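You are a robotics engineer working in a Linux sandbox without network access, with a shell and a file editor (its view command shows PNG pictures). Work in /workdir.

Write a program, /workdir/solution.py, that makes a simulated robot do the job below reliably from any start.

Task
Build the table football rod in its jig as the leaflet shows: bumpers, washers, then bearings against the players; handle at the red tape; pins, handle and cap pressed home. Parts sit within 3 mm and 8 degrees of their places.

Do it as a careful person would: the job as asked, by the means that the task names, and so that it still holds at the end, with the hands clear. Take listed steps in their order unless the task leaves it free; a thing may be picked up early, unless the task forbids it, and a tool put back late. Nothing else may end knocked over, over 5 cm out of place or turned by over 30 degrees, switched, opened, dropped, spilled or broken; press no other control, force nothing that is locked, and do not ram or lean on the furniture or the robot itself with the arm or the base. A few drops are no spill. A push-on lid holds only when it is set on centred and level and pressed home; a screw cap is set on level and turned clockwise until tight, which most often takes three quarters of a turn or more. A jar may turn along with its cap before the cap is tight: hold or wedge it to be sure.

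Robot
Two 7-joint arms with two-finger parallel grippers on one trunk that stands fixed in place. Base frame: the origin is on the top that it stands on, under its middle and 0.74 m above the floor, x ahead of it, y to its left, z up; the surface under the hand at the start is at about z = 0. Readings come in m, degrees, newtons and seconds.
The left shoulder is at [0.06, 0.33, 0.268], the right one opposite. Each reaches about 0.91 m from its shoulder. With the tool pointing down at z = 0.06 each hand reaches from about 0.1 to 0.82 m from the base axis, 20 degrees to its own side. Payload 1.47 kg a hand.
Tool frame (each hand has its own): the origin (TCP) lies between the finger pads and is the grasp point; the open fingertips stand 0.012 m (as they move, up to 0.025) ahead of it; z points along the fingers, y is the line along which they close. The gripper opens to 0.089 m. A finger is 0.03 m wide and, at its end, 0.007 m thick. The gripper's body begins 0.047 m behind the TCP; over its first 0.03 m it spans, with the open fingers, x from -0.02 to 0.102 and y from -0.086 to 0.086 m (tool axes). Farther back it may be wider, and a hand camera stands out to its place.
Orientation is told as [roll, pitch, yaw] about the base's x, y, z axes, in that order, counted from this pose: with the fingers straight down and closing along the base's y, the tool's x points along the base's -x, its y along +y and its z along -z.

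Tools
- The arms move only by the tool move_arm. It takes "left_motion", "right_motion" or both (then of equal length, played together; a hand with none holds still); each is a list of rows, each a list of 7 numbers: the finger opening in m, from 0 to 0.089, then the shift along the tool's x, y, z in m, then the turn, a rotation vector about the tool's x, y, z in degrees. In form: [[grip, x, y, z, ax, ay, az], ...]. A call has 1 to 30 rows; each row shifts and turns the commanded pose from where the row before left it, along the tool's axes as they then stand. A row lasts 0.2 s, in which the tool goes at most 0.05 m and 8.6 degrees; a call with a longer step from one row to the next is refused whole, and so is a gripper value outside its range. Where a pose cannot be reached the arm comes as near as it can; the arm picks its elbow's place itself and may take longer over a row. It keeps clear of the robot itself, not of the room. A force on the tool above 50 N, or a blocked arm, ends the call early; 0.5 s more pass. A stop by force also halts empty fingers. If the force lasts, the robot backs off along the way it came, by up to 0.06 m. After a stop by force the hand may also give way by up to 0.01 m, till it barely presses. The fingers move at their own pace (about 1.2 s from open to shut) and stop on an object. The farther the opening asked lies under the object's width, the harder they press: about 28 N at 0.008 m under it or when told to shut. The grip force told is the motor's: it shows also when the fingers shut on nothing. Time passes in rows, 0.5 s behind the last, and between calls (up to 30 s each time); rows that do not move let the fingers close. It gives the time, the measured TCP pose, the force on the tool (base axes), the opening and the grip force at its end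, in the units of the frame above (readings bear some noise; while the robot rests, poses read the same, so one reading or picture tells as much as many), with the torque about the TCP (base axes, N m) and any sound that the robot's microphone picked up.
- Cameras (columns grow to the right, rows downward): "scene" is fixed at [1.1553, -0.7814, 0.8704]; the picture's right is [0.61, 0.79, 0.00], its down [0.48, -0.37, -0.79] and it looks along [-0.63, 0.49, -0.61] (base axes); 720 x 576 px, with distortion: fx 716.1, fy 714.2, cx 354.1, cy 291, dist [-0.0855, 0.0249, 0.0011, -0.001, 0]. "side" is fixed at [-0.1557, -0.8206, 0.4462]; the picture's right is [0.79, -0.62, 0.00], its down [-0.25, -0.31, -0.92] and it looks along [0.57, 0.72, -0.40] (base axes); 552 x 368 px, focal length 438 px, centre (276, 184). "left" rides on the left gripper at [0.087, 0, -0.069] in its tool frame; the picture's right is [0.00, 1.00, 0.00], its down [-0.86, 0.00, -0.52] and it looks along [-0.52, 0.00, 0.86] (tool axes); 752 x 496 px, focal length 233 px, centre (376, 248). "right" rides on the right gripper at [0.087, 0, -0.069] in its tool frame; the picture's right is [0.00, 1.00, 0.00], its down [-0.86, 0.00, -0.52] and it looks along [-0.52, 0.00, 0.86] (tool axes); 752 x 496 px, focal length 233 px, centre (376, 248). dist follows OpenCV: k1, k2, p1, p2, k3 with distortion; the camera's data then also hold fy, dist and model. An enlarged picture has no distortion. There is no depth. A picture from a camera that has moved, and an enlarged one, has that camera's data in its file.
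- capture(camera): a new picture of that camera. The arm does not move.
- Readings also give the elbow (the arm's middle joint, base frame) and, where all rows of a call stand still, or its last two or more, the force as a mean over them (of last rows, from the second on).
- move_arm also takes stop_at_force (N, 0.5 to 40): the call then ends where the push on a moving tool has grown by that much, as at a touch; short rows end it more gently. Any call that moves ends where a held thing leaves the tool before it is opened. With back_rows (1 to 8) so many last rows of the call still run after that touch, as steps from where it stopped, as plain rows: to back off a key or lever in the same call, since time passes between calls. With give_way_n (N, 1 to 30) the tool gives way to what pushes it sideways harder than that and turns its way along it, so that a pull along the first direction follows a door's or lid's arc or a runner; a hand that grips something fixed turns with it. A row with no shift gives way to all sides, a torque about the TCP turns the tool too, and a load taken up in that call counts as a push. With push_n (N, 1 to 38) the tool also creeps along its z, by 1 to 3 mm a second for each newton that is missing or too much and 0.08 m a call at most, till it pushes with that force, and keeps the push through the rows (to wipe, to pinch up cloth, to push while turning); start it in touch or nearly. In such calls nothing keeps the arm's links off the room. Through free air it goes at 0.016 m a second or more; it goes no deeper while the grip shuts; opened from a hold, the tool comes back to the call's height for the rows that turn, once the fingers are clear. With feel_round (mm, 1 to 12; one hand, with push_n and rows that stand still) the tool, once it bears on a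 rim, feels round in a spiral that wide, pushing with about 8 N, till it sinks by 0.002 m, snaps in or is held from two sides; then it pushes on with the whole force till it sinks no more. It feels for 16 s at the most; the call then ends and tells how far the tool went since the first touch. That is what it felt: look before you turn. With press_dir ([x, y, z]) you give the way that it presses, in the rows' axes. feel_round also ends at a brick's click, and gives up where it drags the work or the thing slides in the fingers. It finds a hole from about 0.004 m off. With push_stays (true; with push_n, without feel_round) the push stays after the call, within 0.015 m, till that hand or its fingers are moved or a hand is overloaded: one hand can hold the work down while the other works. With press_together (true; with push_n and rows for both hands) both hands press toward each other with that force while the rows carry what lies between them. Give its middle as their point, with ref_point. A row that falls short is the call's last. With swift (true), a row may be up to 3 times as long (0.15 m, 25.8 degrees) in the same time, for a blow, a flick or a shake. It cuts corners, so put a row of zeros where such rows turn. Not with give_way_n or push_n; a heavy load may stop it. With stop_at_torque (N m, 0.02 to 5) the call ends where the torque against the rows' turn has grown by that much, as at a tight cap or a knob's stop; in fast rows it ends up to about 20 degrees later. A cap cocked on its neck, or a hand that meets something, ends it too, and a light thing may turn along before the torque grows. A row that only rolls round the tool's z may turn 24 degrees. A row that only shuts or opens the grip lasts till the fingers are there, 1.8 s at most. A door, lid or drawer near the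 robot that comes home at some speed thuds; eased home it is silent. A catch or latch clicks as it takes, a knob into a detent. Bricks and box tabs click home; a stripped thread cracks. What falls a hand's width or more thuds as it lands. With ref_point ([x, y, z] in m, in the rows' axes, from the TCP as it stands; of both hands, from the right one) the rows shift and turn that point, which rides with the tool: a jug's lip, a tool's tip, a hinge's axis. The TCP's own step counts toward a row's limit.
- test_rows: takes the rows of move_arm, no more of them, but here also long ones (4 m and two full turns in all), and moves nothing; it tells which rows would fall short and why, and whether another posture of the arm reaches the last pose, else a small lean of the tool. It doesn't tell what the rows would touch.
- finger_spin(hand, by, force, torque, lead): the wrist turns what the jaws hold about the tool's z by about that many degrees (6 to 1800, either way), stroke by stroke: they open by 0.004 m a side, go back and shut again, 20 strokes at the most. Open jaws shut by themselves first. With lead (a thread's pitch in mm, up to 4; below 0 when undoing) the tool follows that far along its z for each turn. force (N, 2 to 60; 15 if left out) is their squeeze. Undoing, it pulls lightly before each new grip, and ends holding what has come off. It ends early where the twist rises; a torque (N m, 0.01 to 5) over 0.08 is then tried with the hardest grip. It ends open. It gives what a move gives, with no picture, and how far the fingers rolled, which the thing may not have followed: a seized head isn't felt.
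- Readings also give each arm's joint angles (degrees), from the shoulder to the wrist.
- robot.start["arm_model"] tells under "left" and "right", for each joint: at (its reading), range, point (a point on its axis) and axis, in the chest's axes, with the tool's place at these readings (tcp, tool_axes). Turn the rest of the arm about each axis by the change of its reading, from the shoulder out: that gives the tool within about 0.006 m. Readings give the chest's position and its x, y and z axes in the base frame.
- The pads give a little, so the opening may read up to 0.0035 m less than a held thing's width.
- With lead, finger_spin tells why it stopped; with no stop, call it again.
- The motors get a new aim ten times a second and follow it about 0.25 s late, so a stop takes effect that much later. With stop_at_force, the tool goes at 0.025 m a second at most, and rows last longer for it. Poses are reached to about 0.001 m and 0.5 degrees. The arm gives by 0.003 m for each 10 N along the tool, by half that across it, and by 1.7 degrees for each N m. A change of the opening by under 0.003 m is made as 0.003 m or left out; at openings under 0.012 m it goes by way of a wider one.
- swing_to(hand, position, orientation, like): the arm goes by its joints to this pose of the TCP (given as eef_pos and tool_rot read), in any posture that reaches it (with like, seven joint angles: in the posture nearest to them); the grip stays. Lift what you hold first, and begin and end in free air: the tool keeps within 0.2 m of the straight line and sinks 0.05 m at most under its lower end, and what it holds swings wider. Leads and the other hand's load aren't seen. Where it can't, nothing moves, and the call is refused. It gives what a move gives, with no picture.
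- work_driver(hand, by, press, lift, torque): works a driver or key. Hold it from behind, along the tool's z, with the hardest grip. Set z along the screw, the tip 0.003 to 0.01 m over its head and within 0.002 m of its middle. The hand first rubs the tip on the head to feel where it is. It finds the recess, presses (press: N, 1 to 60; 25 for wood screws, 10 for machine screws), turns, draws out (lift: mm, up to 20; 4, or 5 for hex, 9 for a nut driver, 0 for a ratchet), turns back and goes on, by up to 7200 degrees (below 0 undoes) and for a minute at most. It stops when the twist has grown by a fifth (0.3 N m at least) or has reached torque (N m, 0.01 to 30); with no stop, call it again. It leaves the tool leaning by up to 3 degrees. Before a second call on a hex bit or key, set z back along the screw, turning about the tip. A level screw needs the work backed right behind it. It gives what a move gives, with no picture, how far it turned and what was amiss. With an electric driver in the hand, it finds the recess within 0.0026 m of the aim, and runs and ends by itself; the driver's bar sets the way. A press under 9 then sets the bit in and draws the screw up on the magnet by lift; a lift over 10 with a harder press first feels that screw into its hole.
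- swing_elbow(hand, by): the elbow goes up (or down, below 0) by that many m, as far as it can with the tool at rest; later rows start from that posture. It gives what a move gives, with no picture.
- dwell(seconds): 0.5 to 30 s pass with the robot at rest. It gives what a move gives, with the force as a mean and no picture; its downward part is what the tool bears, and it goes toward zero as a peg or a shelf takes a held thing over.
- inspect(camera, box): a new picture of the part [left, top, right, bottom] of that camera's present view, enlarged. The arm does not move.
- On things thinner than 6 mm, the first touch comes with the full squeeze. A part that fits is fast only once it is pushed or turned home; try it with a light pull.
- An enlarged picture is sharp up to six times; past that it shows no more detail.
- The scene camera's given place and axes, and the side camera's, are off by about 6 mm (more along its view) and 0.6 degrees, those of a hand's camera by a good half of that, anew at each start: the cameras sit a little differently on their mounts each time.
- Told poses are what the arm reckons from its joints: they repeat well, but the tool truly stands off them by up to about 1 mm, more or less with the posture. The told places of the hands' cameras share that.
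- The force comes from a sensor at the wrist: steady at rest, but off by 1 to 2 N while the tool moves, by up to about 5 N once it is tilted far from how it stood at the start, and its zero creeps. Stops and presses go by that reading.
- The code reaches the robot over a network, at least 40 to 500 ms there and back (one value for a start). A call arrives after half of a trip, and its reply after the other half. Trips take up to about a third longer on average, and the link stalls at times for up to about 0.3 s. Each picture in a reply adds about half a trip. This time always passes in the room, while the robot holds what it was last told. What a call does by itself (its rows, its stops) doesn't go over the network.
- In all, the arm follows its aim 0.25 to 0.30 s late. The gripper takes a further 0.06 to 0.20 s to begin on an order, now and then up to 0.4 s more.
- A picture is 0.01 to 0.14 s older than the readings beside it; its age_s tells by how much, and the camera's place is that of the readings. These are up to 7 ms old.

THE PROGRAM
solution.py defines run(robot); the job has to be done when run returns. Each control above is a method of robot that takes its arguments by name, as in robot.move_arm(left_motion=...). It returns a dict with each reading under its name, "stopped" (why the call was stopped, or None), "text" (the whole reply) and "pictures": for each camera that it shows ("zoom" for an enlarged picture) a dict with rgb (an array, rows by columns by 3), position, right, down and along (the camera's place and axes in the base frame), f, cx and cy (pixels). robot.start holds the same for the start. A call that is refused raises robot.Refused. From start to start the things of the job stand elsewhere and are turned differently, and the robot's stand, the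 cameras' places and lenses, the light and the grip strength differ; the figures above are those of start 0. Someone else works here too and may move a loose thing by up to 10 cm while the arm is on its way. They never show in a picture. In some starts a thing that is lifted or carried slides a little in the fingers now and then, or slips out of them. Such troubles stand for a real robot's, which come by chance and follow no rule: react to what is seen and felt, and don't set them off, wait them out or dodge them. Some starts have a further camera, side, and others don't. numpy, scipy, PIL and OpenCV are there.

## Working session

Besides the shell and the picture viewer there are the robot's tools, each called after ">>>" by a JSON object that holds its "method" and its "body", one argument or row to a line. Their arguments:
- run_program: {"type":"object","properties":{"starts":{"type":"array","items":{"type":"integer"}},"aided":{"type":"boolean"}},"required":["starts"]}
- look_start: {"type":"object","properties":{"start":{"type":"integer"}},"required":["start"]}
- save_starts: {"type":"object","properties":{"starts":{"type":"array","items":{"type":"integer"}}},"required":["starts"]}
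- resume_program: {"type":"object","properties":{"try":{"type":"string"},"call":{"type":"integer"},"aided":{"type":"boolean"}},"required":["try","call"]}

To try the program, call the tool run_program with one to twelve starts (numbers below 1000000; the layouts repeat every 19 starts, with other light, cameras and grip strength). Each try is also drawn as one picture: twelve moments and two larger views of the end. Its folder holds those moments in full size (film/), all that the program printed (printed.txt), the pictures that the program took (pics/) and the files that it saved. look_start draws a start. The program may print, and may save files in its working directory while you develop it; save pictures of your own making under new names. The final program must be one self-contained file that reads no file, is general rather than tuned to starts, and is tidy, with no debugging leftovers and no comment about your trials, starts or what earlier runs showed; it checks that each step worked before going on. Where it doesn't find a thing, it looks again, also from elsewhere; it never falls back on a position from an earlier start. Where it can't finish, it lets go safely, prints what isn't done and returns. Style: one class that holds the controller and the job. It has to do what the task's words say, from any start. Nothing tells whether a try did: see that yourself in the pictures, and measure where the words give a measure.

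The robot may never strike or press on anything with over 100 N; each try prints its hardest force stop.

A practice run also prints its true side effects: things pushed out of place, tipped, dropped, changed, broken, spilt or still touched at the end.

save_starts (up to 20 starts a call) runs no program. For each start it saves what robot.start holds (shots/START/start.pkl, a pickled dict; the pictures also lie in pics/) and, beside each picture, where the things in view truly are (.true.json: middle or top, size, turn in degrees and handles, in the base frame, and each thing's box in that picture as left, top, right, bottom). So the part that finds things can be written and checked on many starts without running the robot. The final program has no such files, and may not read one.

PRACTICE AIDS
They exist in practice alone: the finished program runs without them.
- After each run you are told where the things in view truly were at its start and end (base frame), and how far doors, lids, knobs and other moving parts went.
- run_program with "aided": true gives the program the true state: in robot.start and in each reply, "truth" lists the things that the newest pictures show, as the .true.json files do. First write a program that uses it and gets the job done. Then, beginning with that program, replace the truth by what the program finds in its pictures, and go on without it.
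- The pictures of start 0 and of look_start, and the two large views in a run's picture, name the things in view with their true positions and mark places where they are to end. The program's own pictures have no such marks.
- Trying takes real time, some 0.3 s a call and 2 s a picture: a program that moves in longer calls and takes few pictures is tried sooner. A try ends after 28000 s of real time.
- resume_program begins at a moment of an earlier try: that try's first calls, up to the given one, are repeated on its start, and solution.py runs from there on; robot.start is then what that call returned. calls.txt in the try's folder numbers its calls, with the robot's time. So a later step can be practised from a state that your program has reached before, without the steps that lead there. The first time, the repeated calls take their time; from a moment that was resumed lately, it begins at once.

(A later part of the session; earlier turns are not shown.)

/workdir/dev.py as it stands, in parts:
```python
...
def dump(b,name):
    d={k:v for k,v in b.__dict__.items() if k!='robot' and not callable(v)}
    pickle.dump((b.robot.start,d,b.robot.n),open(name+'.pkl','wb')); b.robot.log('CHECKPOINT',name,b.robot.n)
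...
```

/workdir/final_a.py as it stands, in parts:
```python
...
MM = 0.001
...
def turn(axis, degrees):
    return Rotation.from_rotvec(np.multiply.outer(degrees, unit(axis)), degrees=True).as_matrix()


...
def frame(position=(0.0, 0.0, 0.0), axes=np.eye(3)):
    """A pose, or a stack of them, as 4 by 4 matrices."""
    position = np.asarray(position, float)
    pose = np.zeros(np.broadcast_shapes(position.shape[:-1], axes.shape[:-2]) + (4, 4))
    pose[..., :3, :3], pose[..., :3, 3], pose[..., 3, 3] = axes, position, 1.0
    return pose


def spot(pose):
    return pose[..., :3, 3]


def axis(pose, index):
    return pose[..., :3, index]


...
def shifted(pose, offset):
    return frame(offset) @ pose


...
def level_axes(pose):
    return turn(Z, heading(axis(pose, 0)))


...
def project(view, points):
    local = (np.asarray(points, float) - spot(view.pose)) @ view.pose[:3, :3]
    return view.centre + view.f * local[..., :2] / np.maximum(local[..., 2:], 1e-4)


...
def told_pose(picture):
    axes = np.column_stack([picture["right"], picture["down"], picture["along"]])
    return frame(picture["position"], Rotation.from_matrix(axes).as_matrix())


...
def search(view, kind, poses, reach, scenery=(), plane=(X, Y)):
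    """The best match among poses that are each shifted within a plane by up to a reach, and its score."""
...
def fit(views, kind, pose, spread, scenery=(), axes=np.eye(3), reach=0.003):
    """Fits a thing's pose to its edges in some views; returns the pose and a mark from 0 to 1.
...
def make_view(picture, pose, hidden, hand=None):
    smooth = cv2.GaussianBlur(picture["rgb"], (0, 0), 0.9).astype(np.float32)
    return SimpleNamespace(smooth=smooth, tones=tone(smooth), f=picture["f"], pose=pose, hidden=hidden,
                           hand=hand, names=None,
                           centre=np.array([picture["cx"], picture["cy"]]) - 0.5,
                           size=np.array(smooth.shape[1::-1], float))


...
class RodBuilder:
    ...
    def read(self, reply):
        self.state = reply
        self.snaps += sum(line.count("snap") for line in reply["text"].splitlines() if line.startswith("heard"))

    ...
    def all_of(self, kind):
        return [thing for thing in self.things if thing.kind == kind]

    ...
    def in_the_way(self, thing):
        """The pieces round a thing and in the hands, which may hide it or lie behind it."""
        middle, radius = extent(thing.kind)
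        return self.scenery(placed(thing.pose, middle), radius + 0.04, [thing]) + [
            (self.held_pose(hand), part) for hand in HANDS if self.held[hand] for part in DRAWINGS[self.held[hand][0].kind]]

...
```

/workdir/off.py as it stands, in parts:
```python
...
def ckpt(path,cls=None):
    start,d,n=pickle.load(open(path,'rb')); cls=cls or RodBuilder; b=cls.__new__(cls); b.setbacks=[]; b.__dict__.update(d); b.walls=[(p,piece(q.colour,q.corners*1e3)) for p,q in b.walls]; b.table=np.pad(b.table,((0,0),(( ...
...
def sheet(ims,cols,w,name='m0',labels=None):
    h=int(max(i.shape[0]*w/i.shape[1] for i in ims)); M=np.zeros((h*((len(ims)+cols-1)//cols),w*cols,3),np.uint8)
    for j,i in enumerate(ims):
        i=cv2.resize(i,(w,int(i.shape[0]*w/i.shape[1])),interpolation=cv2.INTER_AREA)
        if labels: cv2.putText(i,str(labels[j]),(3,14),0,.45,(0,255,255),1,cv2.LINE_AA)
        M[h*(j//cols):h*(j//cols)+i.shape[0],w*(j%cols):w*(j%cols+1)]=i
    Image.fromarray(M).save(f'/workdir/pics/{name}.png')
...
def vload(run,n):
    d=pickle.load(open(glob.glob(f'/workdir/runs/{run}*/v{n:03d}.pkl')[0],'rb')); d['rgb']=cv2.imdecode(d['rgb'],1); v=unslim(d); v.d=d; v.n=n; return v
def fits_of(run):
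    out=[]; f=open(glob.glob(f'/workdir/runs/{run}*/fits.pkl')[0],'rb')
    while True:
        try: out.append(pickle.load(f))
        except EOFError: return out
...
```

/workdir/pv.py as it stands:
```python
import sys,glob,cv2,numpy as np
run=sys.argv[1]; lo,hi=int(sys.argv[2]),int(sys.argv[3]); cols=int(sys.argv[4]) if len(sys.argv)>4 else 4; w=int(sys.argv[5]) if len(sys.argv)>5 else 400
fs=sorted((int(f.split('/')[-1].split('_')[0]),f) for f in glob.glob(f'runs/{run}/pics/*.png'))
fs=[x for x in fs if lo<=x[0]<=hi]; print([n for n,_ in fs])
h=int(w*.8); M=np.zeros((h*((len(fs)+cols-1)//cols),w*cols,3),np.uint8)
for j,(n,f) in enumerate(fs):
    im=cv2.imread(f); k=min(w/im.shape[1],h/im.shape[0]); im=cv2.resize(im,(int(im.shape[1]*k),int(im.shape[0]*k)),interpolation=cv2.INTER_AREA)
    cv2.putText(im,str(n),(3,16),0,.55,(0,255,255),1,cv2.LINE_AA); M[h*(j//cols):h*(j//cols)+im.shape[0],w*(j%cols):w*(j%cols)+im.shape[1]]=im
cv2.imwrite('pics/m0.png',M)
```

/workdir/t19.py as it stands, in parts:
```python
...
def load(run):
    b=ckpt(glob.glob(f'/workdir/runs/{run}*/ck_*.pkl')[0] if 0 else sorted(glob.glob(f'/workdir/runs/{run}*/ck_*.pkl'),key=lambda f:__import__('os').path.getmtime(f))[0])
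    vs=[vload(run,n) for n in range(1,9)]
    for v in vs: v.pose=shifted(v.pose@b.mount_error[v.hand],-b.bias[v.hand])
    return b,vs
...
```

View /workdir/pics/m0.png

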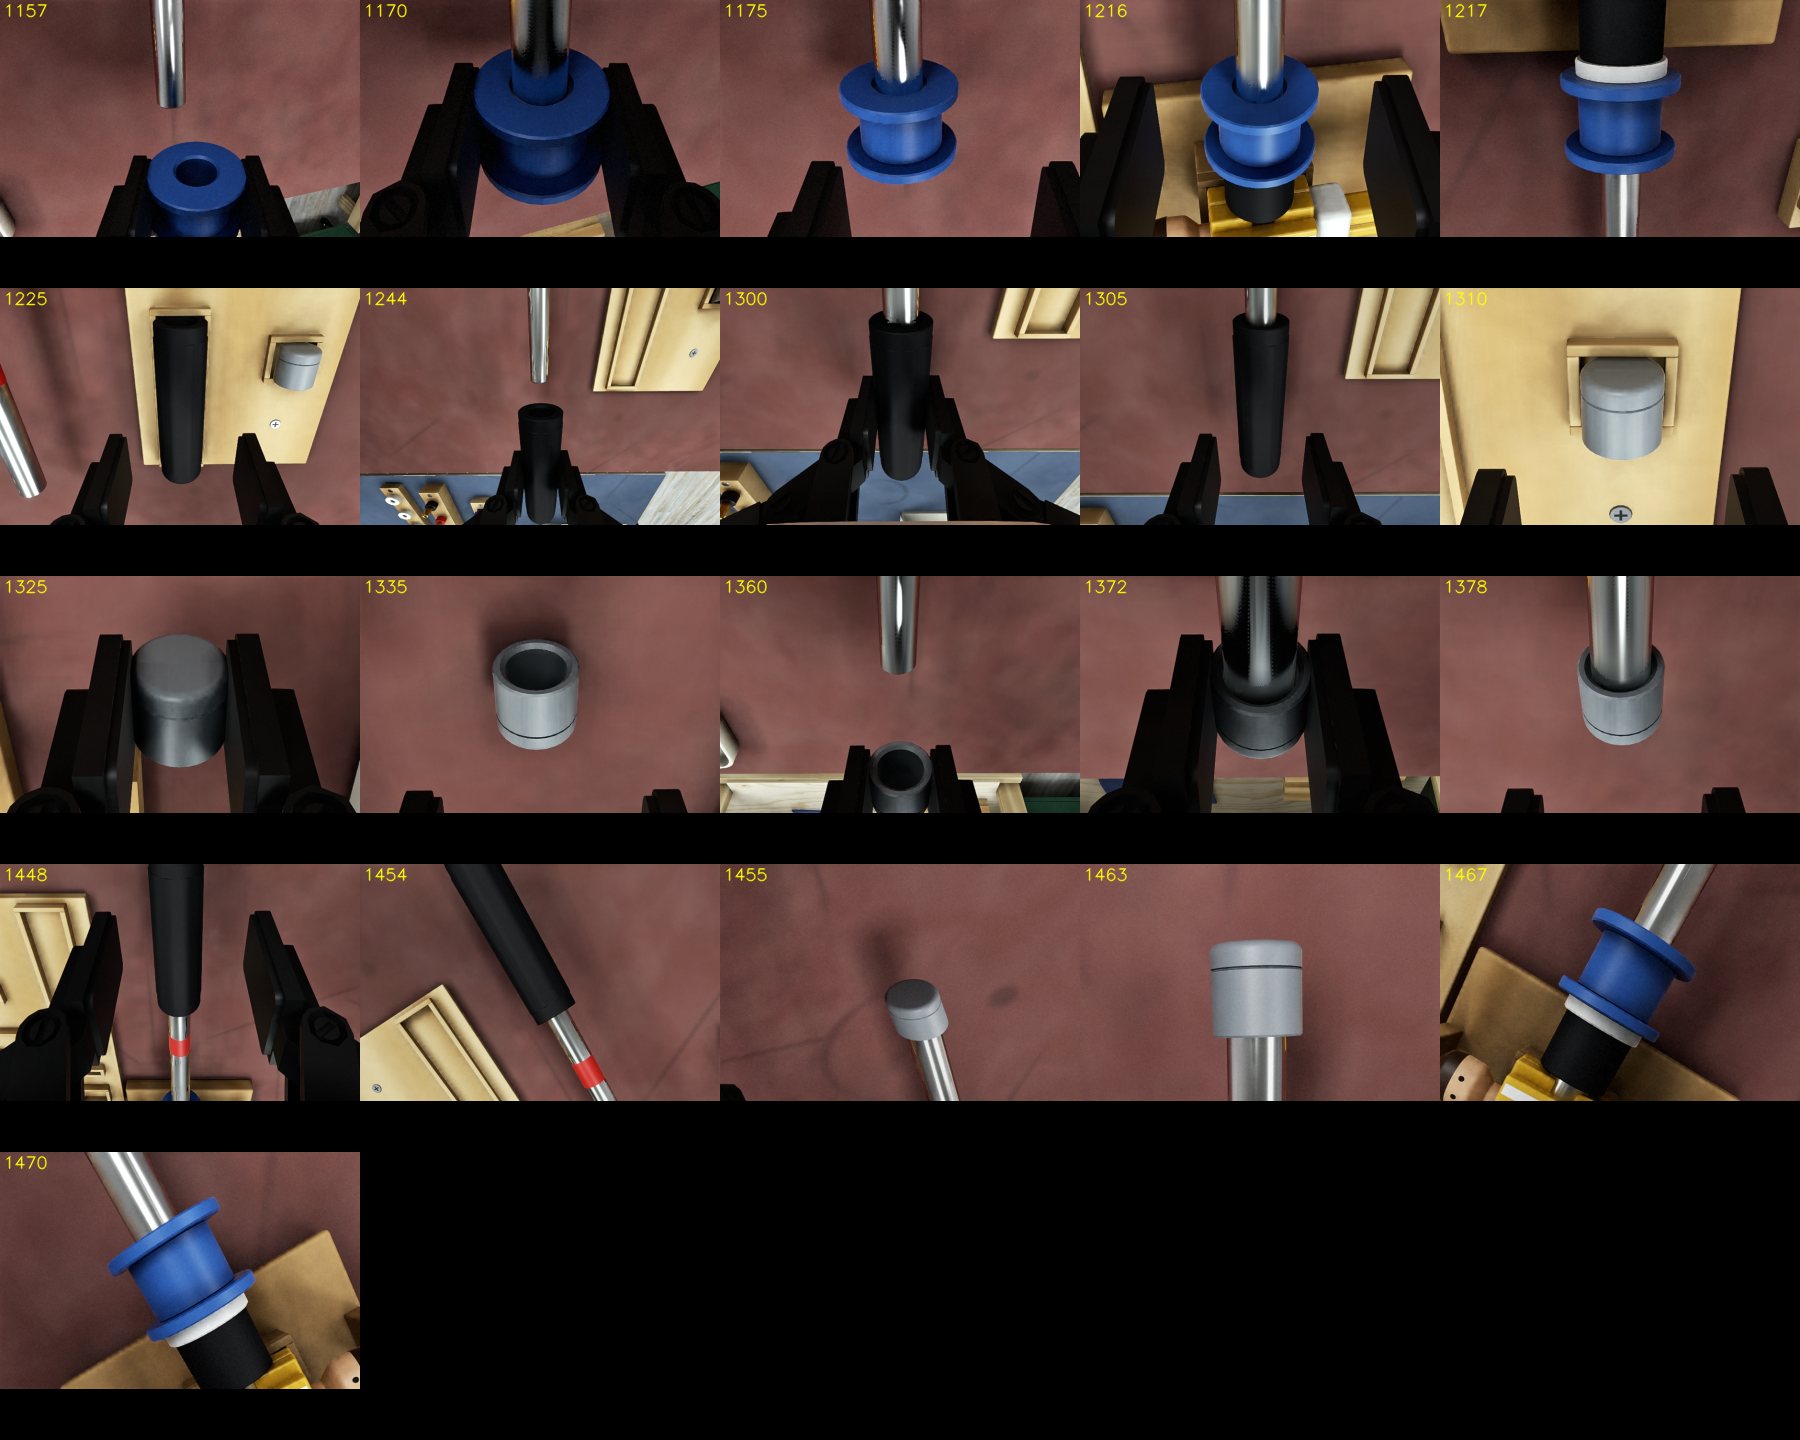

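```bash
cd /workdir && python3 pv.py 088_start342 400 740 6 320
```

```text
[407, 423, 432, 477, 482, 494, 505, 538, 546, 572, 582, 604, 610, 623, 666, 676, 694, 707, 712, 716, 734]
```

View /workdir/pics/m0.png

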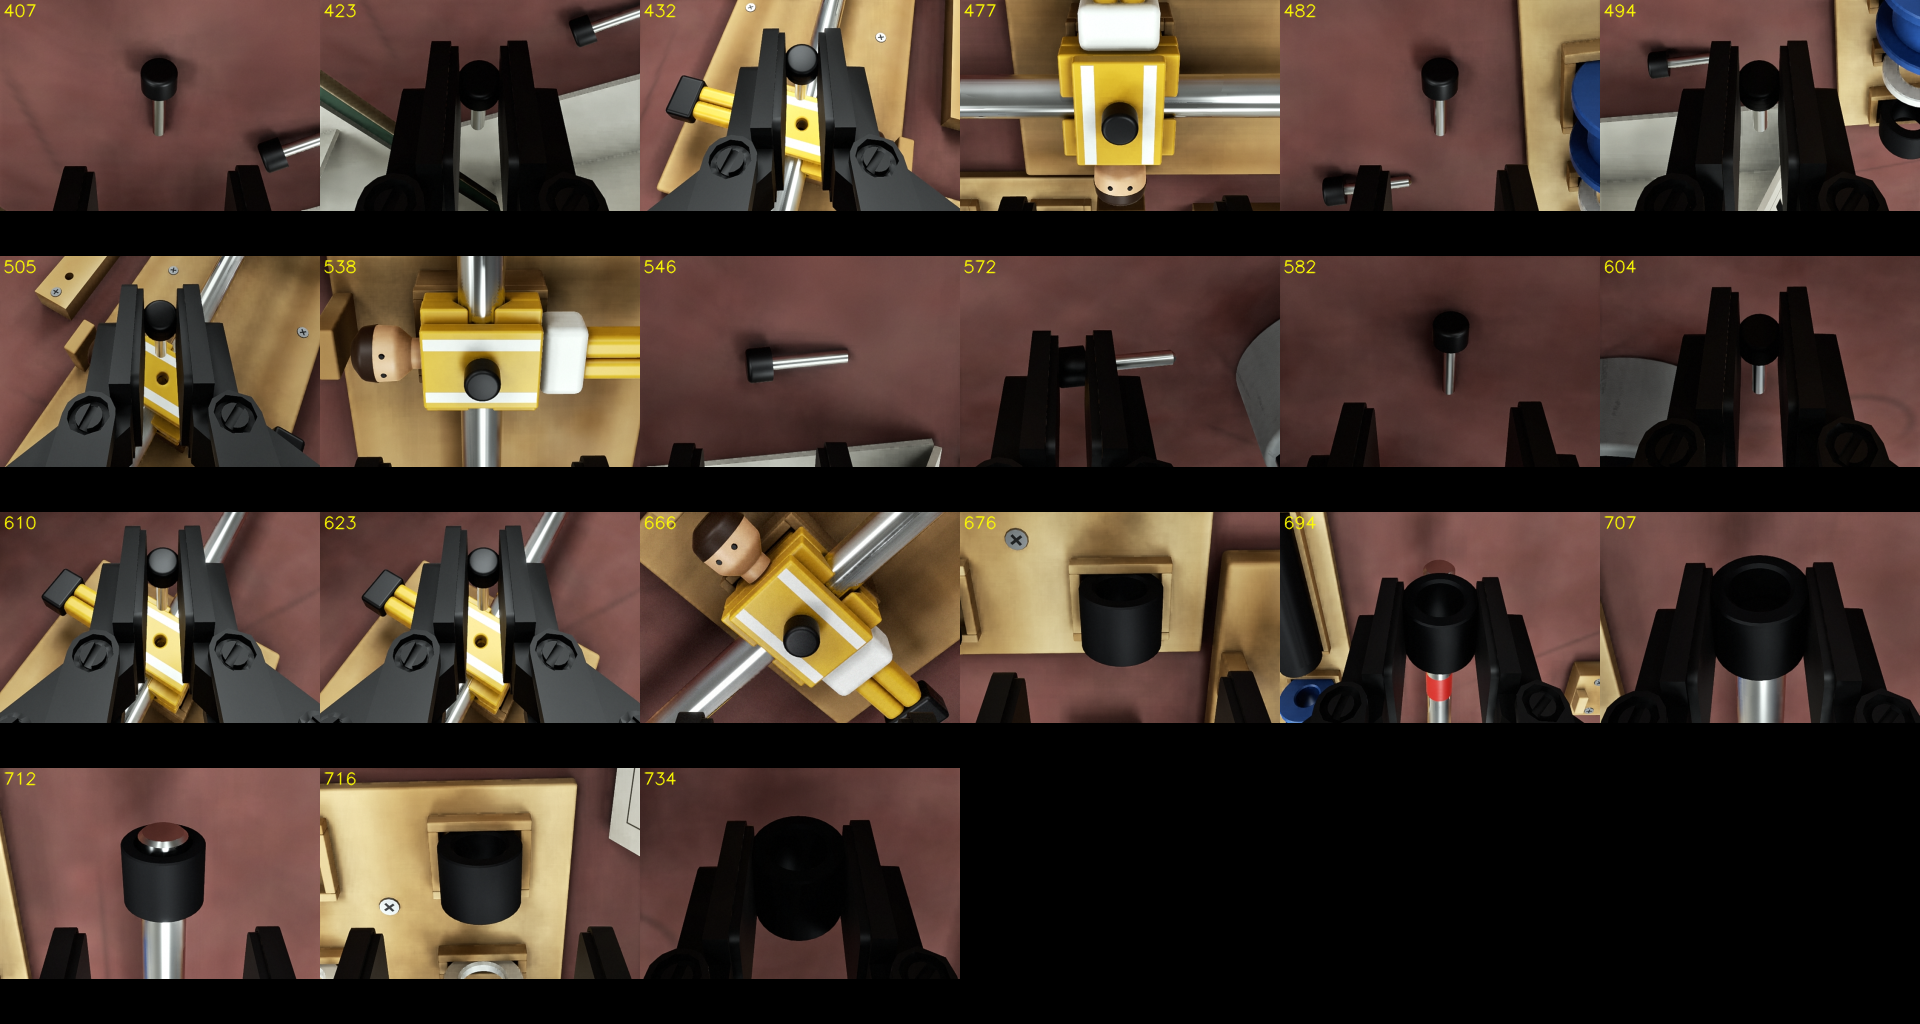

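```bash
cd /workdir && cat dev.py | head -80; for s in 342 343 344 345 346 347; do echo "== $s"; tail -110 runs/088_start$s/calls.txt | awk 'NR>1{printf "%s%.1f ", ($4=="move_arm"?"":substr($4,1,1)), $2-p}{p=$2}'; echo; done; cat > solution.py <<'E'
import pickle
def run(robot):
    s=robot.start
    pickle.dump({k:v for k,v in s.items()},open('start.pkl','wb'))
    r=robot.capture(camera='scene')
    pickle.dump(r,open('cap.pkl','wb'))
    for h in ('left','right'): robot.capture(camera=h)
    print({k:s[k] for k in s if any(w in k for w in ('eef','tool_rot','contact','torque'))})
E
```

```text
import pickle, os, sys, time, traceback
np.set_printoptions(precision=4,suppress=True,linewidth=160)
class Proxy:
    def __init__(s,robot,start):
        s.r=robot; s.start=start; s.f=open('log.txt','a'); s.n=0; s.Refused=robot.Refused; s.truth={}; s.pics=[]
    def log(s,*a): print(*a,file=s.f,flush=True)
    def __getattr__(s,name):
        fn=getattr(s.r,name)
        def call(**k):
            s.n+=1
            try: r=fn(**k)
            except s.r.Refused as e:
                s.log(s.n,name,'REFUSED',e); raise
            if 'truth' in r: s.truth=r['truth']
            who='<'.join(f.name for f in traceback.extract_stack()[-2:-7:-1] if f.name not in('run','<module>'))
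            if name=='inspect': s.log(s.n,'inspect',k['camera'],who); return r
            if 'time' not in r: return r
            hs=[h for h in HANDS if k.get('hand')==h or h+'_motion' in k] or HANDS
            opt={a:b for a,b in k.items() if a not in('left_motion','right_motion','hand','position','orientation','like')}
            s.log(s.n,'%.0fs'%r['time'],who,opt or '',*['%s p%s r%s F%s w%.1f/%.0f'%(h[0].upper(),np.round(np.array(r[h+'_eef_pos'])*1e3,1).tolist(),r[h+'_tool_rot'],r[h+'_contact_force'],r[h+'_grip_width']*1e3,r[h+'_grasp_force']) for h in hs],
                  ('q%s'%np.round(r[hs[0]+'_joint angles']).astype(int).tolist() if name=='swing_to' else ''), 'STOP '+str(r['stopped'])[:150] if r['stopped'] else '',
                  ' | '.join(l[:260] for l in r['text'].split('\n') if not l.startswith(('left_','right_','chest','time')) and l.strip() and 'joints allow' not in l and 'stops so far' not in l and (not r['stopped'] or 'heard' in l)))
            return r
        return call
def dump(b,name):
    d={k:v for k,v in b.__dict__.items() if k!='robot' and not callable(v)}
    pickle.dump((b.robot.start,d,b.robot.n),open(name+'.pkl','wb')); b.robot.log('CHECKPOINT',name,b.robot.n)
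def restore(cls,robot,path):
    start,d,n=pickle.load(open(path,'rb')); b=cls.__new__(cls); b.snaps=0; b.setbacks=[]; b.__dict__.update(d); b.walls=[(p,piece(q.colour,q.corners*1e3)) for p,q in b.walls]; b.table=np.pad(b.table,((0,0),((860-b.table.shape[1])//2,)*2)); b.robot=Proxy(robot,start); b.robot.n=n; return b
== 342
1.1 0.8 0.9 0.9 0.8 0.9 0.9 3.8 i0.1 1.0 1.1 1.1 1.6 i0.1 3.0 s2.1 s2.4 s1.4 s1.4 1.7 1.2 0.9 0.9 0.8 0.9 2.1 1.0 0.9 0.9 0.8 0.9 s1.7 s1.7 0.9 1.0 0.9 0.9 0.8 0.9 0.9 0.8 2.1 1.0 0.9 0.9 1.5 0.9 0.9 0.8 0.9 0.8 0.9 0.9 0.8 0.9 0.9 0.8 0.9 0.9 0.8 0.9 0.9 0.8 0.9 0.9 0.8 0.9 0.9 0.8 0.9 0.8 0.9 0.9 0.9 0.8 0.9 0.9 0.8 0.9 4.4 1.1 1.3 1.6 i0.2 s2.1 s1.7 0.8 s2.3 0.9 i0.1 i0.2 s2.5 s2.0 0.9 s2.1 s2.0 0.9 i0.1 s2.7 s1.9 1.0 i0.2 s4.0 0.9 i0.1 s2.1 s1.8 s1.9 0.8 
== 343
1.0 1.1 2.0 1.9 2.0 s1.3 2.2 0.9 i0.2 1.4 2.3 0.9 1.2 1.1 1.6 s3.5 s2.6 s1.7 0.9 1.1 s2.3 s2.4 s1.4 1.8 i0.1 1.3 0.9 1.4 1.1 2.0 1.1 0.8 0.9 0.8 2.2 1.2 1.1 2.1 2.1 1.8 s1.3 1.9 0.8 i0.1 2.1 1.0 1.9 1.1 4.1 i0.1 1.1 1.7 1.0 1.0 i0.1 2.0 s1.6 0.9 1.2 1.9 1.0 s3.6 0.8 1.3 0.8 1.9 1.0 0.9 0.9 1.3 0.8 1.7 0.8 0.9 0.8 0.9 0.9 0.8 0.9 0.8 0.9 0.8 0.9 0.9 0.8 0.9 0.8 0.9 6.6 2.9 1.0 1.4 1.8 i0.1 i0.2 s2.4 s1.7 0.9 s1.5 0.8 i0.1 s3.0 s2.2 1.7 i0.1 s1.8 s2.4 s1.7 0.8 
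== 344
i0.0 4.5 1.2 1.0 0.8 i0.2 7.6 s1.5 0.8 i0.0 1.3 1.2 1.0 2.2 1.0 1.3 1.2 1.0 2.3 2.0 2.1 s1.2 2.2 s1.2 2.2 2.2 2.2 0.8 i0.1 1.8 1.0 0.8 0.8 0.8 1.6 1.0 0.8 4.0 i0.0 0.9 1.2 1.0 1.6 i0.2 3.0 s1.6 s2.4 s1.6 s2.2 s2.1 s1.8 0.8 1.2 1.8 1.0 s1.6 s1.7 0.8 1.2 1.7 1.0 0.8 0.8 0.8 0.8 0.8 0.7 1.3 0.8 0.8 0.8 0.8 0.8 0.8 0.7 0.8 0.8 0.8 0.8 0.8 0.7 0.8 0.8 0.8 0.8 0.8 0.8 0.8 0.7 6.8 4.2 1.0 1.2 1.6 i0.0 i0.2 s2.3 0.8 s2.4 s2.3 1.5 i0.1 s2.4 s2.4 1.6 i0.0 s1.9 s1.8 0.8 
== 345
1.0 1.9 1.0 1.0 2.0 1.8 s1.1 2.0 s1.2 2.2 0.8 i0.1 1.3 2.3 0.8 1.0 1.0 1.0 s3.3 s1.7 s2.5 0.8 1.2 s2.4 s1.4 s1.6 1.6 i0.1 1.3 1.2 1.0 2.0 1.1 1.9 1.2 1.0 2.1 2.0 1.8 s1.3 1.8 0.8 i0.0 2.0 1.0 1.8 1.0 0.8 4.0 i0.1 1.1 1.2 1.0 0.8 i0.1 1.9 s1.5 0.8 1.0 1.9 1.0 s1.9 0.8 1.2 0.8 2.0 1.0 0.9 0.8 1.2 0.8 0.8 0.8 0.8 0.8 0.8 0.8 0.8 0.8 0.8 0.8 0.8 0.8 0.8 0.9 0.8 0.8 0.8 0.8 6.6 3.2 1.0 1.2 1.7 i0.0 i0.2 s2.6 0.8 s1.6 s2.3 1.6 i0.1 s2.5 s1.5 0.8 i0.0 s2.1 s2.0 0.8 
== 346
s2.1 s2.0 1.1 i0.3 1.6 1.6 1.2 1.0 2.2 1.3 2.1 1.2 1.2 1.8 2.0 1.8 s1.3 1.7 1.8 s1.3 1.9 1.7 s1.4 1.8 1.5 0.9 i0.3 2.2 1.2 2.0 1.2 1.0 1.0 0.9 1.0 0.9 1.1 3.9 i0.3 1.2 1.2 1.2 0.9 i0.3 2.3 s1.2 1.0 1.4 1.0 2.2 1.2 s2.4 0.9 1.2 1.1 0.9 1.0 1.0 1.0 1.0 2.0 1.2 1.0 1.0 0.9 1.1 0.9 1.0 2.0 0.9 1.0 1.0 1.0 1.0 1.0 1.0 1.0 0.9 1.0 1.0 1.1 0.9 1.0 1.1 1.0 6.8 2.2 1.2 1.4 1.8 i0.3 i0.4 s4.2 1.2 s2.6 s1.6 1.8 i0.3 s3.0 s1.9 s1.9 1.1 s2.2 s2.2 1.0 i0.3 s2.4 s2.2 1.0 
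== 347
5.0 i0.3 4.7 1.4 1.2 0.9 i0.3 6.9 s4.3 0.9 i0.3 1.5 1.4 1.2 0.9 2.4 1.1 1.4 1.2 1.2 2.0 2.1 2.3 2.2 s1.4 2.1 2.3 2.2 2.1 2.4 1.4 1.0 i0.2 2.2 1.2 0.9 1.1 1.9 1.3 1.0 0.9 1.0 4.2 i0.3 1.3 1.5 1.1 1.8 i0.3 3.1 s2.5 s1.8 s2.7 s1.6 s1.7 s2.1 1.1 1.4 0.9 2.0 1.2 s1.8 s1.8 1.0 1.2 1.1 1.0 2.2 1.1 1.5 1.0 1.0 1.0 1.1 1.0 1.0 1.0 1.0 1.0 0.9 1.0 0.9 1.0 1.0 1.0 1.0 1.0 1.0 0.9 6.9 3.9 1.2 1.4 1.7 i0.3 i0.4 s2.6 0.9 s2.6 s2.5 1.7 i0.2 s2.9 s2.5 1.8 i0.2 s2.2 s2.1 1.0 
```

>>> {"method": "resume_program", "body": {
  "try": "088_start342",
  "call": 1376,
  "aided": true
}}

```text
start 342: the program ran to its end; ended at 1862 s after 3 calls; force stops 0; side effects: fooshandle is still touched; foostip is still touched; picture: runs/089_start342/film.png
truly, at the start (base frame, m): football player middle [0.297, 0.191, 0.013], turned -80.0 degrees; player chest middle [0.409, -0.06, 0.007], turned 160.0 degrees; football player middle [0.39, 0.269, 0.013], turned -92.0 degrees; player chest middle [0.125, 0.084, 0.007], turned 155.0 degrees; football player middle [0.366, 0.362, 0.013], turned -84.0 degrees; player chest middle [0.454, -0.184, 0.007], turned 79.0 degrees; player rod middle [0.188, -0.07, 0.022], turned 90.0 degrees; rod bumper middle [0.405, -0.27, 0.019], turned 90.0 degrees; rod bumper middle [0.473, -0.27, 0.019], turned 90.0 degrees; rod washer middle [0.405, -0.318, 0.021], turned 90.0 degrees; rod washer middle [0.473, -0.318, 0.021], turned 90.0 degrees; rod bearing middle [0.405, -0.366, 0.025], turned -126.0 degrees; rod bearing middle [0.473, -0.366, 0.025], turned -126.0 degrees; end cap middle [0.473, -0.439, 0.017], turned -90.0 degrees; push pin middle [0.572, -0.318, 0.004], turned 173.0 degrees; push pin middle [0.611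, -0.364, 0.004], turned 61.0 degrees
truly, at the end (base frame, m): football player middle [0.294, 0.097, 0.068], turned -89.0 degrees; player chest middle [0.309, -0.074, 0.066], turned 91.0 degrees; football player middle [0.297, -0.242, 0.044], turned -90.0 degrees; player chest middle [0.307, 0.096, 0.08], turned 91.0 degrees; football player middle [0.296, -0.073, 0.054], turned -89.0 degrees; player chest middle [0.311, -0.242, 0.054], turned 91.0 degrees; player rod middle [0.309, -0.073, 0.06], turned 93.0 degrees; rod bumper middle [0.311, -0.274, 0.043], turned 93.0 degrees; rod bumper middle [0.307, 0.127, 0.075], turned 93.0 degrees; rod washer middle [0.311, -0.288, 0.042], turned 93.0 degrees; rod washer middle [0.307, 0.141, 0.076], turned 93.0 degrees; rod bearing middle [0.307, 0.157, 0.078], turned 173.0 degrees; rod bearing middle [0.311, -0.304, 0.04], turned 93.0 degrees; end cap middle [0.305, 0.36, 0.094], turned 82.0 degrees; push pin middle [0.307, 0.096, 0.078], turned -49.0 degrees; push pin middle [0.311, -0.242, 0.052], turned -72.0 degrees
{'left_eef_pos': [0.3106, 0.3852, 0.0578], 'left_tool_rot': [-9.9, -0.7, -89.6], 'left_contact_force': [1.1, 13.0, 3.2], 'left_ft_torque': [-0.4, 0.17, -0.08], 'right_eef_pos': [0.3101, -0.5565, 0.058], 'right_tool_rot': [-0.5, 0.5, 89.8], 'right_contact_force': [-1.3, -7.0, 5.2], 'right_ft_torque': [0.06, -0.16, -0.02]}
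```

```bash
cd /workdir && cat > t51.py <<'E'
exec(open('off.py').read())
import json
def jv(run,n):
    j=json.load(open(f'runs/{run}/pics/{n}_zoom.json')); j['rgb']=cv2.imread(f'runs/{run}/pics/{n}_zoom.png')[...,::-1].copy()
    v=make_view(j,told_pose(j),[]); v.d=dict(rgb=j['rgb']); return v
ims=[];lab=[]
for n in (1244,1300,1305,1448):
    v=jv('088_start342',n); im=(255*(v.d['rgb']/255.)**.55).astype(np.uint8).copy()
    z=0.045 if n!=1244 else 0.095
    print(n,spot(v.pose),axis(v.pose,2))
    for a in range(340,620,10):
        p=project(v,np.array([[0.31+s,-0.070-a*MM,z] for s in (-.02,.02)])); 
        if np.abs(p).max()<3000:
            cv2.line(im,tuple(p[0].astype(int)),tuple((p[0]+(p[1]-p[0])*.15).astype(int)),(0,255,0),1); cv2.putText(im,str(a),tuple(p[1].astype(int)),0,.4,(0,255,0),1,cv2.LINE_AA)
    ims.append(im);lab.append(n)
sheet(ims,2,750,labels=lab)
E
python3 t51.py; sed -n 1165,1250p runs/088_start342/calls.txt | awk 'NR>1{printf "%s:%s%.1f ", $1,($4=="move_arm"?"":substr($4,1,1)), $2-p}{p=$2}'
```

```text
1244 [ 0.312  -0.4804  0.1821] [ 0.0011 -0.5152 -0.8571]
1300 [ 0.3115 -0.4569  0.1313] [ 0.0017 -0.5502 -0.835 ]
1305 [ 0.3109 -0.4331  0.1805] [ 0.002  -0.5506 -0.8348]
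1448 [ 0.3075 -0.6526  0.1776] [ 0.0094  0.5093 -0.8605]
1166:0.9 1167:0.9 1168:0.8 1169:0.9 1170:2.3 1171:1.0 1172:0.9 1173:1.5 1174:1.2 1175:1.1 1176:1.7 1177:1.5 1178:0.8 1179:i0.2 1180:1.8 1181:1.1 1182:0.8 1183:0.9 1184:0.9 1185:0.8 1186:0.9 1187:0.8 1188:1.9 1189:1.1 1190:0.8 1191:0.9 1192:0.9 1193:0.8 1194:0.9 1195:0.9 1196:2.8 1197:1.0 1198:0.9 1199:1.1 1200:0.8 1201:0.9 1202:0.9 1203:0.8 1204:2.7 1205:1.2 1206:0.9 1207:1.1 1208:0.8 1209:0.9 1210:0.9 1211:0.8 1212:0.9 1213:0.9 1214:2.5 1215:1.0 1216:0.9 1217:1.1 1218:0.8 1219:0.9 1220:0.9 1221:0.8 1222:0.9 1223:0.9 1224:2.4 1225:0.8 1226:0.9 1227:1.0 1228:0.9 1229:0.9 1230:0.8 1231:0.9 1232:0.8 1233:0.9 1234:3.9 1235:i0.1 1236:2.9 1237:1.3 1238:1.1 1239:0.8 1240:i0.2 1241:8.1 1242:s2.3 1243:1.6 1244:i0.1 1245:1.5 1246:1.2 1247:1.1 1248:2.2 1249:1.1 1250:1.5 
```

View /workdir/pics/m0.png

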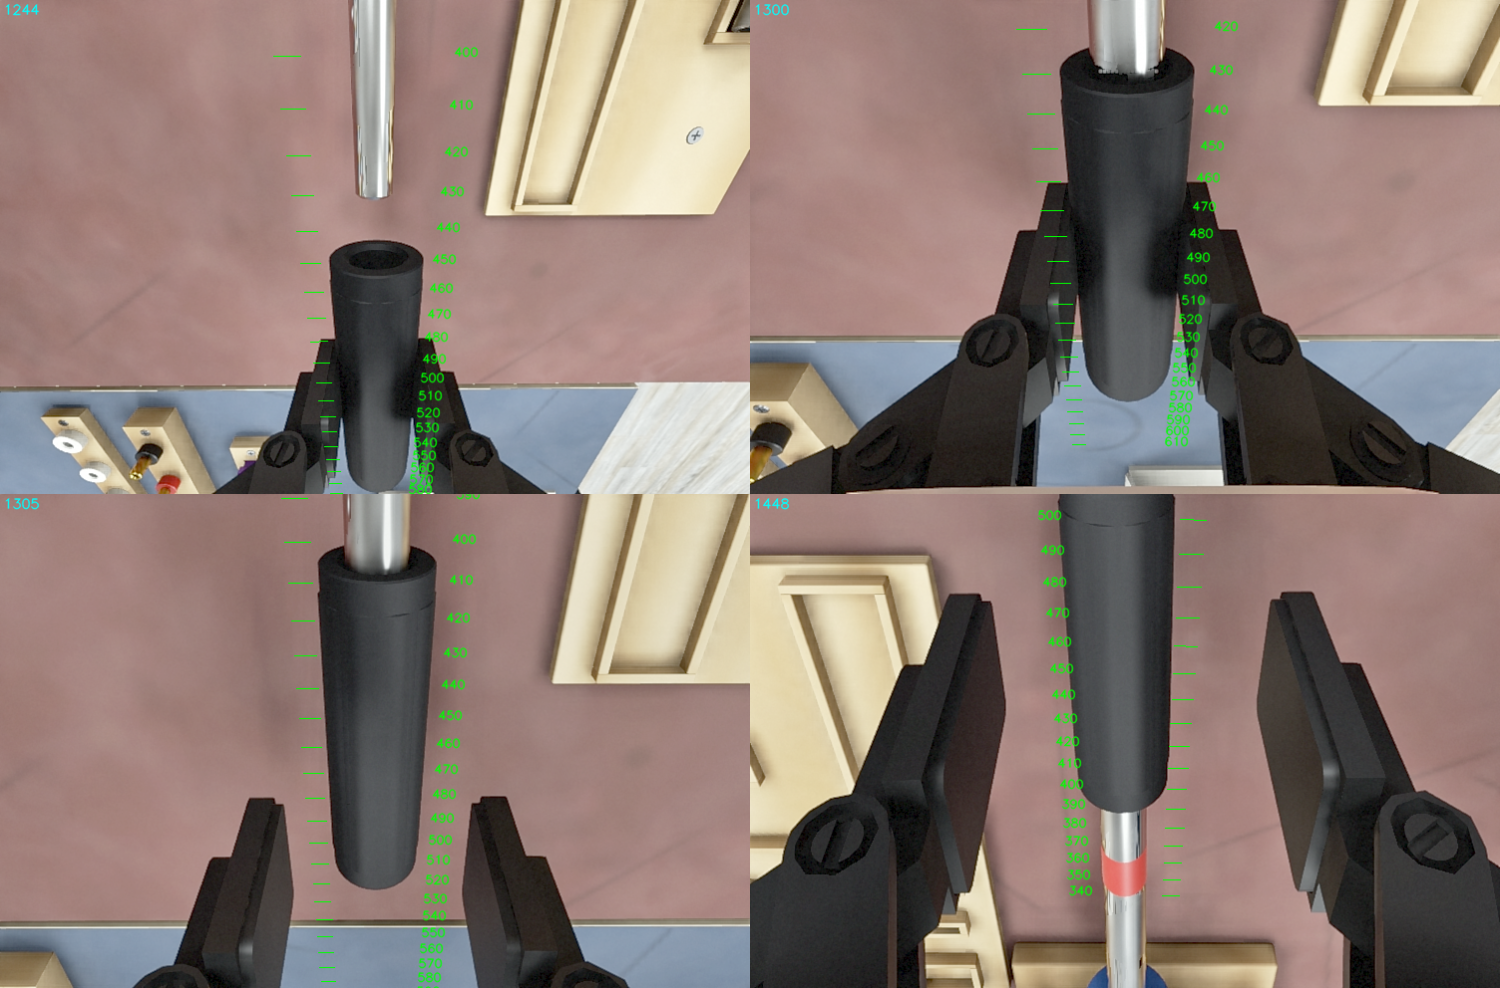

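```bash
cd /workdir && cat > t52.py <<'E'
import glob,re
for f in sorted(glob.glob('runs/0[5-8][0-9]_*/log.txt')):
    L=open(f).read().split('\n'); out=[]
    st=[i for i,l in enumerate(L) if 'CHECKPOINT ck_handle_and_cap' in l]
    if not st: continue
    L=L[st[0]:]
    ih=[i for i,l in enumerate(L) if 'INHAND handle' in l]
    if len(ih)<2: continue
    P=lambda l:[float(x) for x in re.search(r'p\[(.*?)\]',l).group(1).split(',')]
    i=ih[-1]; prev=[l for l in L[:i] if ' p[' in l][-1]; nxt=[l for l in L[i:] if ' p[' in l][0]
    pecks=sum("'stop_at_force': 6.0" in l for l in L[ih[-2]:i])
    pr=[l for l in L if '<press<' in l]
    print(f.split('/')[1],'pecks',pecks,'push %.0f'%abs(P(nxt)[1]-P(prev)[1]),'STOP'*('STOP' in nxt),re.search(r'F\[.*?\]',nxt).group(0),'press',len(pr),[l[5:] for l in L if l.startswith('STEP handle')])
E
python3 t52.py; cat > t51.py <<'E'
exec(open('off.py').read())
import json
def jv(run,n):
    j=json.load(open(f'runs/{run}/pics/{n}_zoom.json')); j['rgb']=cv2.imread(f'runs/{run}/pics/{n}_zoom.png')[...,::-1].copy()
    v=make_view(j,told_pose(j),[]); v.d=dict(rgb=j['rgb']); return v
for n,z in ((1305,.045),(1454,.034)):
    v=jv('088_start342',n)
    for a in range(420,475,6):
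        p=frame([0.31,-0.070-a*MM,z],turn(Z,90.))
        p=search(v,'handle',[p],0.006,(),(X,np.zeros(3)))[0]
        q,m=fit([v],'handle',p,(3,.5,.3,0,.5,.5),(),level_axes(p),0.002)
        print(n,a,(spot(q)*1e3).round(1),'%.2f'%m)
E
python3 t51.py
```

```text
052_start204 pecks 2 push 55  F[-0.4, -0.4, -2.8] press 25 ['handle and cap True snaps 4']
054_start232 pecks 1 push 54  F[1.1, 0.2, -3.0] press 21 ['handle and cap True snaps 4']
054_start238 pecks 2 push 56  F[1.5, 0.2, -1.0] press 23 ['handle and cap True snaps 4']
054_start249 pecks 2 push 55  F[0.4, -0.2, -0.6] press 24 ['handle and cap True snaps 4']
057_start267 pecks 2 push 43 STOP F[-0.4, 0.9, 1.6] press 21 ['handle and cap True snaps 4']
057_start269 pecks 4 push 54  F[-0.1, -0.2, -1.4] press 21 ['handle and cap True snaps 4']
057_start271 pecks 1 push 55  F[0.4, -0.5, -2.0] press 24 ['handle and cap True snaps 4']
057_start282 pecks 1 push 55  F[0.3, -1.3, 0.3] press 21 ['handle and cap True snaps 4']
061_start287 pecks 1 push 54  F[-2.5, -2.6, 0.4] press 23 ['handle and cap Lost', 'handle and cap True snaps 4']
061_start295 pecks 1 push 55  F[-0.5, -1.6, -1.5] press 23 ['handle and cap True snaps 4']
061_start296 pecks 1 push 55  F[0.4, -0.3, -1.4] press 21 ['handle and cap True snaps 4']
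062_start289 pecks 1 push 55  F[-1.0, 0.3, -2.3] press 22 ['handle and cap True snaps 4']
063_start293 pecks 1 push 55  F[1.8, -1.0, -2.6] press 23 ['handle and cap True snaps 4']
066_start285 pecks 4 push 54  F[-0.8, 0.1, -0.9] press 22 ['handle and cap True snaps 4']
066_start298 pecks 1 push 55  F[-0.2, -0.5, -2.3] press 21 ['handle and cap Lost', 'handle and cap False snaps 3', 'handle and cap True snaps 4']
066_start299 pecks 2 push 44 STOP F[1.1, -0.2, -0.2] press 24 ['handle and cap False snaps 3', 'handle and cap True snaps 4']
066_start302 pecks 1 push 50 STOP F[-1.2, 2.5, 1.2] press 24 ['handle and cap True snaps 4']
066_start303 pecks 1 push 55  F[-0.7, -0.6, -1.2] press 25 ['handle and cap True snaps 4']
077_start285 pecks 4 push 56  F[-0.5, 0.8, -1.6] press 22 ['handle and cap Lost', 'handle and cap Lost', 'handle and cap True snaps 4']
080_start305 pecks 1 push 43 STOP F[-0.1, 2.4, 0.8] press 22 ['handle and cap True snaps 4']
080_start311 pecks 1 push 55  F[-1.2, 0.6, -2.5] press 23 ['handle and cap True snaps 4']
080_start312 pecks 1 push 55  F[-1.4, -2.0, 1.5] press 23 ['handle and cap True snaps 4']
080_start316 pecks 1 push 55  F[0.8, -0.4, 0.2] press 22 ['handle and cap Lost', 'handle and cap True snaps 4']
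080_start318 pecks 2 push 55  F[-0.4, -0.4, -2.4] press 26 ['handle and cap True snaps 4']
081_start313 pecks 1 push 53  F[-0.5, -0.8, -1.8] press 24 ['handle and cap Lost', 'handle and cap Lost', 'handle and cap True snaps 4']
081_start317 pecks 1 push 55  F[0.6, -0.7, -2.0] press 0 ['handle and cap Lost', 'handle and cap Lost', 'handle and cap Lost', 'handle and cap Lost', 'handle and cap Lost', 'handle and cap Lost', 'handle and cap Lost', 'handle and cap Lost']
081_start327 pecks 4 push 56  F[1.0, -0.7, 0.5] press 20 ['handle and cap True snaps 4']
081_start331 pecks 1 push 55  F[-0.3, 0.2, -1.4] press 0 ['handle and cap Lost', 'handle and cap Lost', 'handle and cap Lost', 'handle and cap Lost', 'handle and cap Lost', 'handle and cap Lost', 'handle and cap Lost', 'handle and cap Lost']
081_start335 pecks 1 push 55  F[-0.7, -0.7, 0.6] press 0 ['handle and cap Lost', 'handle and cap Lost', 'handle and cap Lost', 'handle and cap Lost', 'handle and cap Lost', 'handle and cap Lost', 'handle and cap Lost', 'handle and cap Lost']
085_start323 pecks 6 push 54  F[-0.9, -1.7, -3.1] press 0 ['handle and cap Blocked']
085_start325 pecks 1 push 54  F[0.0, -1.4, -0.3] press 24 ['handle and cap True snaps 4']
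085_start326 pecks 2 push 40 STOP F[0.3, 0.4, 0.0] press 22 ['handle and cap True snaps 4']
085_start328 pecks 2 push 33 STOP F[0.6, 0.4, -0.1] press 23 ['handle and cap True snaps 4']
085_start329 pecks 1 push 55  F[-0.7, -1.0, -1.9] press 21 ['handle and cap True snaps 4']
085_start336 pecks 1 push 54  F[1.7, -1.5, -1.8] press 21 ['handle and cap True snaps 4']
086_start333 pecks 2 push 55  F[0.0, -0.9, -3.4] press 25 ['handle and cap True snaps 4']
086_start334 pecks 1 push 55  F[0.3, -3.6, 0.0] press 22 ['handle and cap True snaps 4']
086_start338 pecks 1 push 55  F[0.6, -1.3, 0.0] press 22 ['handle and cap True snaps 4']
086_start339 pecks 4 push 53  F[-0.6, 0.8, -0.4] press 22 ['handle and cap True snaps 4']
086_start341 pecks 8 push 53  F[0.0, -1.6, 1.5] press 24 ['handle and cap True snaps 4']
1305 420 [ 311.8 -491.5   44.9] 0.70
1305 426 [ 311.8 -497.7   44.9] 0.71
1305 432 [ 311.8 -503.3   44.9] 0.71
1305 438 [ 311.8 -509.3   44.9] 0.71
1305 444 [ 311.8 -516.    44.9] 0.70
1305 450 [ 311.8 -520.7   44.9] 0.71
1305 456 [ 311.8 -528.6   44.9] 0.67
1305 462 [ 311.8 -531.2   44.9] 0.62
1305 468 [ 311.8 -535.4   44.9] 0.61
1305 474 [ 311.8 -542.2   44.9] 0.54
1454 420 [ 312.3 -492.4   34.1] 0.48
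1454 426 [ 312.3 -497.4   34.1] 0.51
1454 432 [ 312.3 -503.4   34.1] 0.57
1454 438 [ 312.3 -509.4   34.1] 0.66
1454 444 [ 312.4 -515.4   34.1] 0.73
1454 450 [ 312.4 -519.2   34.1] 0.77
1454 456 [ 312.4 -524.    34.1] 0.89
1454 462 [ 312.5 -531.9   34.1] 0.77
1454 468 [ 312.6 -538.2   34.1] 0.78
1454 474 [ 312.6 -544.1   34.1] 0.79
```

```bash
cd /workdir && cat > t53.py <<'E'
exec(open('off.py').read())
import re,json
# last-look bearing views with free height
for run in sorted(glob.glob('runs/08[56]_*')):
    F=fits_of(run[5:]); F=[f for f in F if f[1]=='bearing']
    if not os.path.exists(run+'/ck_last_look.pkl') if (os:=__import__('os')) else 0: continue
    b=ckpt(run+'/ck_last_look.pkl'); out=[]
    for n in sorted({f[0] for f in F if f[0]>b.count}):
        v=vload(run[5:],n); f=max((f for f in F if f[0]==n),key=lambda f:f[4]); t=min(b.all_of('bearing'),key=lambda t:np.linalg.norm(spot(t.pose)-spot(f[3])))
        sc=b.in_the_way(t)
        q,m=max((fit([v],'bearing',shifted(f[3],Z*dz),(3,1.5,5,0,.5,.5),sc,level_axes(f[3]),0.003) for dz in (0,.008)),key=lambda r:r[1])
        out.append('z%.1f m%.2f(%.2f)'%(spot(q)[2]*1e3,m,f[4]))
    print(run[5:],out)
def jv(run,n):
    j=json.load(open(f'runs/{run}/pics/{n}_zoom.json')); j['rgb']=cv2.imread(f'runs/{run}/pics/{n}_zoom.png')[...,::-1].copy()
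    v=make_view(j,told_pose(j),[]); v.d=dict(rgb=j['rgb']); return v
for n,y in ((1467,-.303),(1470,.159)):
    v=jv('088_start342',n); p=frame([.31,y,.0455],turn(Z,90.)); p=search(v,'bearing',[p],0.009)[0]
    for dz in (0,.008):
        q,m=fit([v],'bearing',shifted(p,Z*dz),(3,1.5,5,0,.5,.5),(),level_axes(p),0.003); print(n,(spot(q)*1e3).round(1),'%.2f'%m)
E
python3 t53.py; python3 - <<'E'
import glob,re
for f in sorted(glob.glob('/workdir/runs/08[056]_*/log.txt')):
    L=open(f).read().split('\n'); st=[i for i,l in enumerate(L) if 'CHECKPOINT ck_handle_and_cap' in l]
    pr=[l for l in L[st[0]:] if '<press<' in l] if st else []
    if pr:
        g=[]
        for l in pr:
            p=[[float(x) for x in m.split(',')] for m in re.findall(r' p\[(.*?)\]',l)]; F=[[float(x) for x in m.split(',')] for m in re.findall(r'F\[(.*?)\]',l)]
            g.append((abs(p[0][1]-p[1][1])-955.3,F[0][1]))
        print(f.split('/')[3],'%.1f %.0fN'%min(g),end='; ')
E
```

```text
085_start325 ['z46.1 m0.82(0.73)', 'z46.2 m0.79(0.76)']
085_start326 ['z46.5 m0.82(0.79)', 'z45.5 m0.74(0.73)']
085_start328 ['z45.9 m0.83(0.78)', 'z46.3 m0.78(0.71)']
085_start329 ['z46.1 m0.82(0.77)', 'z46.3 m0.81(0.74)']
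085_start336 ['z46.4 m0.83(0.80)', 'z45.4 m0.77(0.73)']
086_start333 ['z46.6 m0.79(0.76)', 'z46.1 m0.78(0.74)']
086_start334 ['z46.4 m0.82(0.75)', 'z46.0 m0.76(0.73)']
086_start338 ['z46.4 m0.83(0.80)', 'z46.1 m0.78(0.76)']
086_start339 ['z46.0 m0.79(0.75)', 'z46.4 m0.81(0.71)']
086_start341 ['z46.2 m0.82(0.74)', 'z46.3 m0.80(0.78)']
1467 [ 310.1 -306.1   52.2] 0.78
1467 [ 310.  -306.1   52.8] 0.79
1470 [312.1 160.6  63.2] 0.73
1470 [312.  160.6  63.8] 0.75
080_start305 -0.7 28N; 080_start311 -0.1 34N; 080_start312 -1.7 36N; 080_start316 -0.7 33N; 080_start318 -0.5 26N; 085_start325 -0.3 36N; 085_start326 -0.2 29N; 085_start328 -0.3 31N; 085_start329 -0.9 34N; 085_start336 0.1 33N; 086_start333 -0.8 31N; 086_start334 -0.8 38N; 086_start338 -2.4 35N; 086_start339 -0.5 36N; 086_start341 -0.3 37N; 
```

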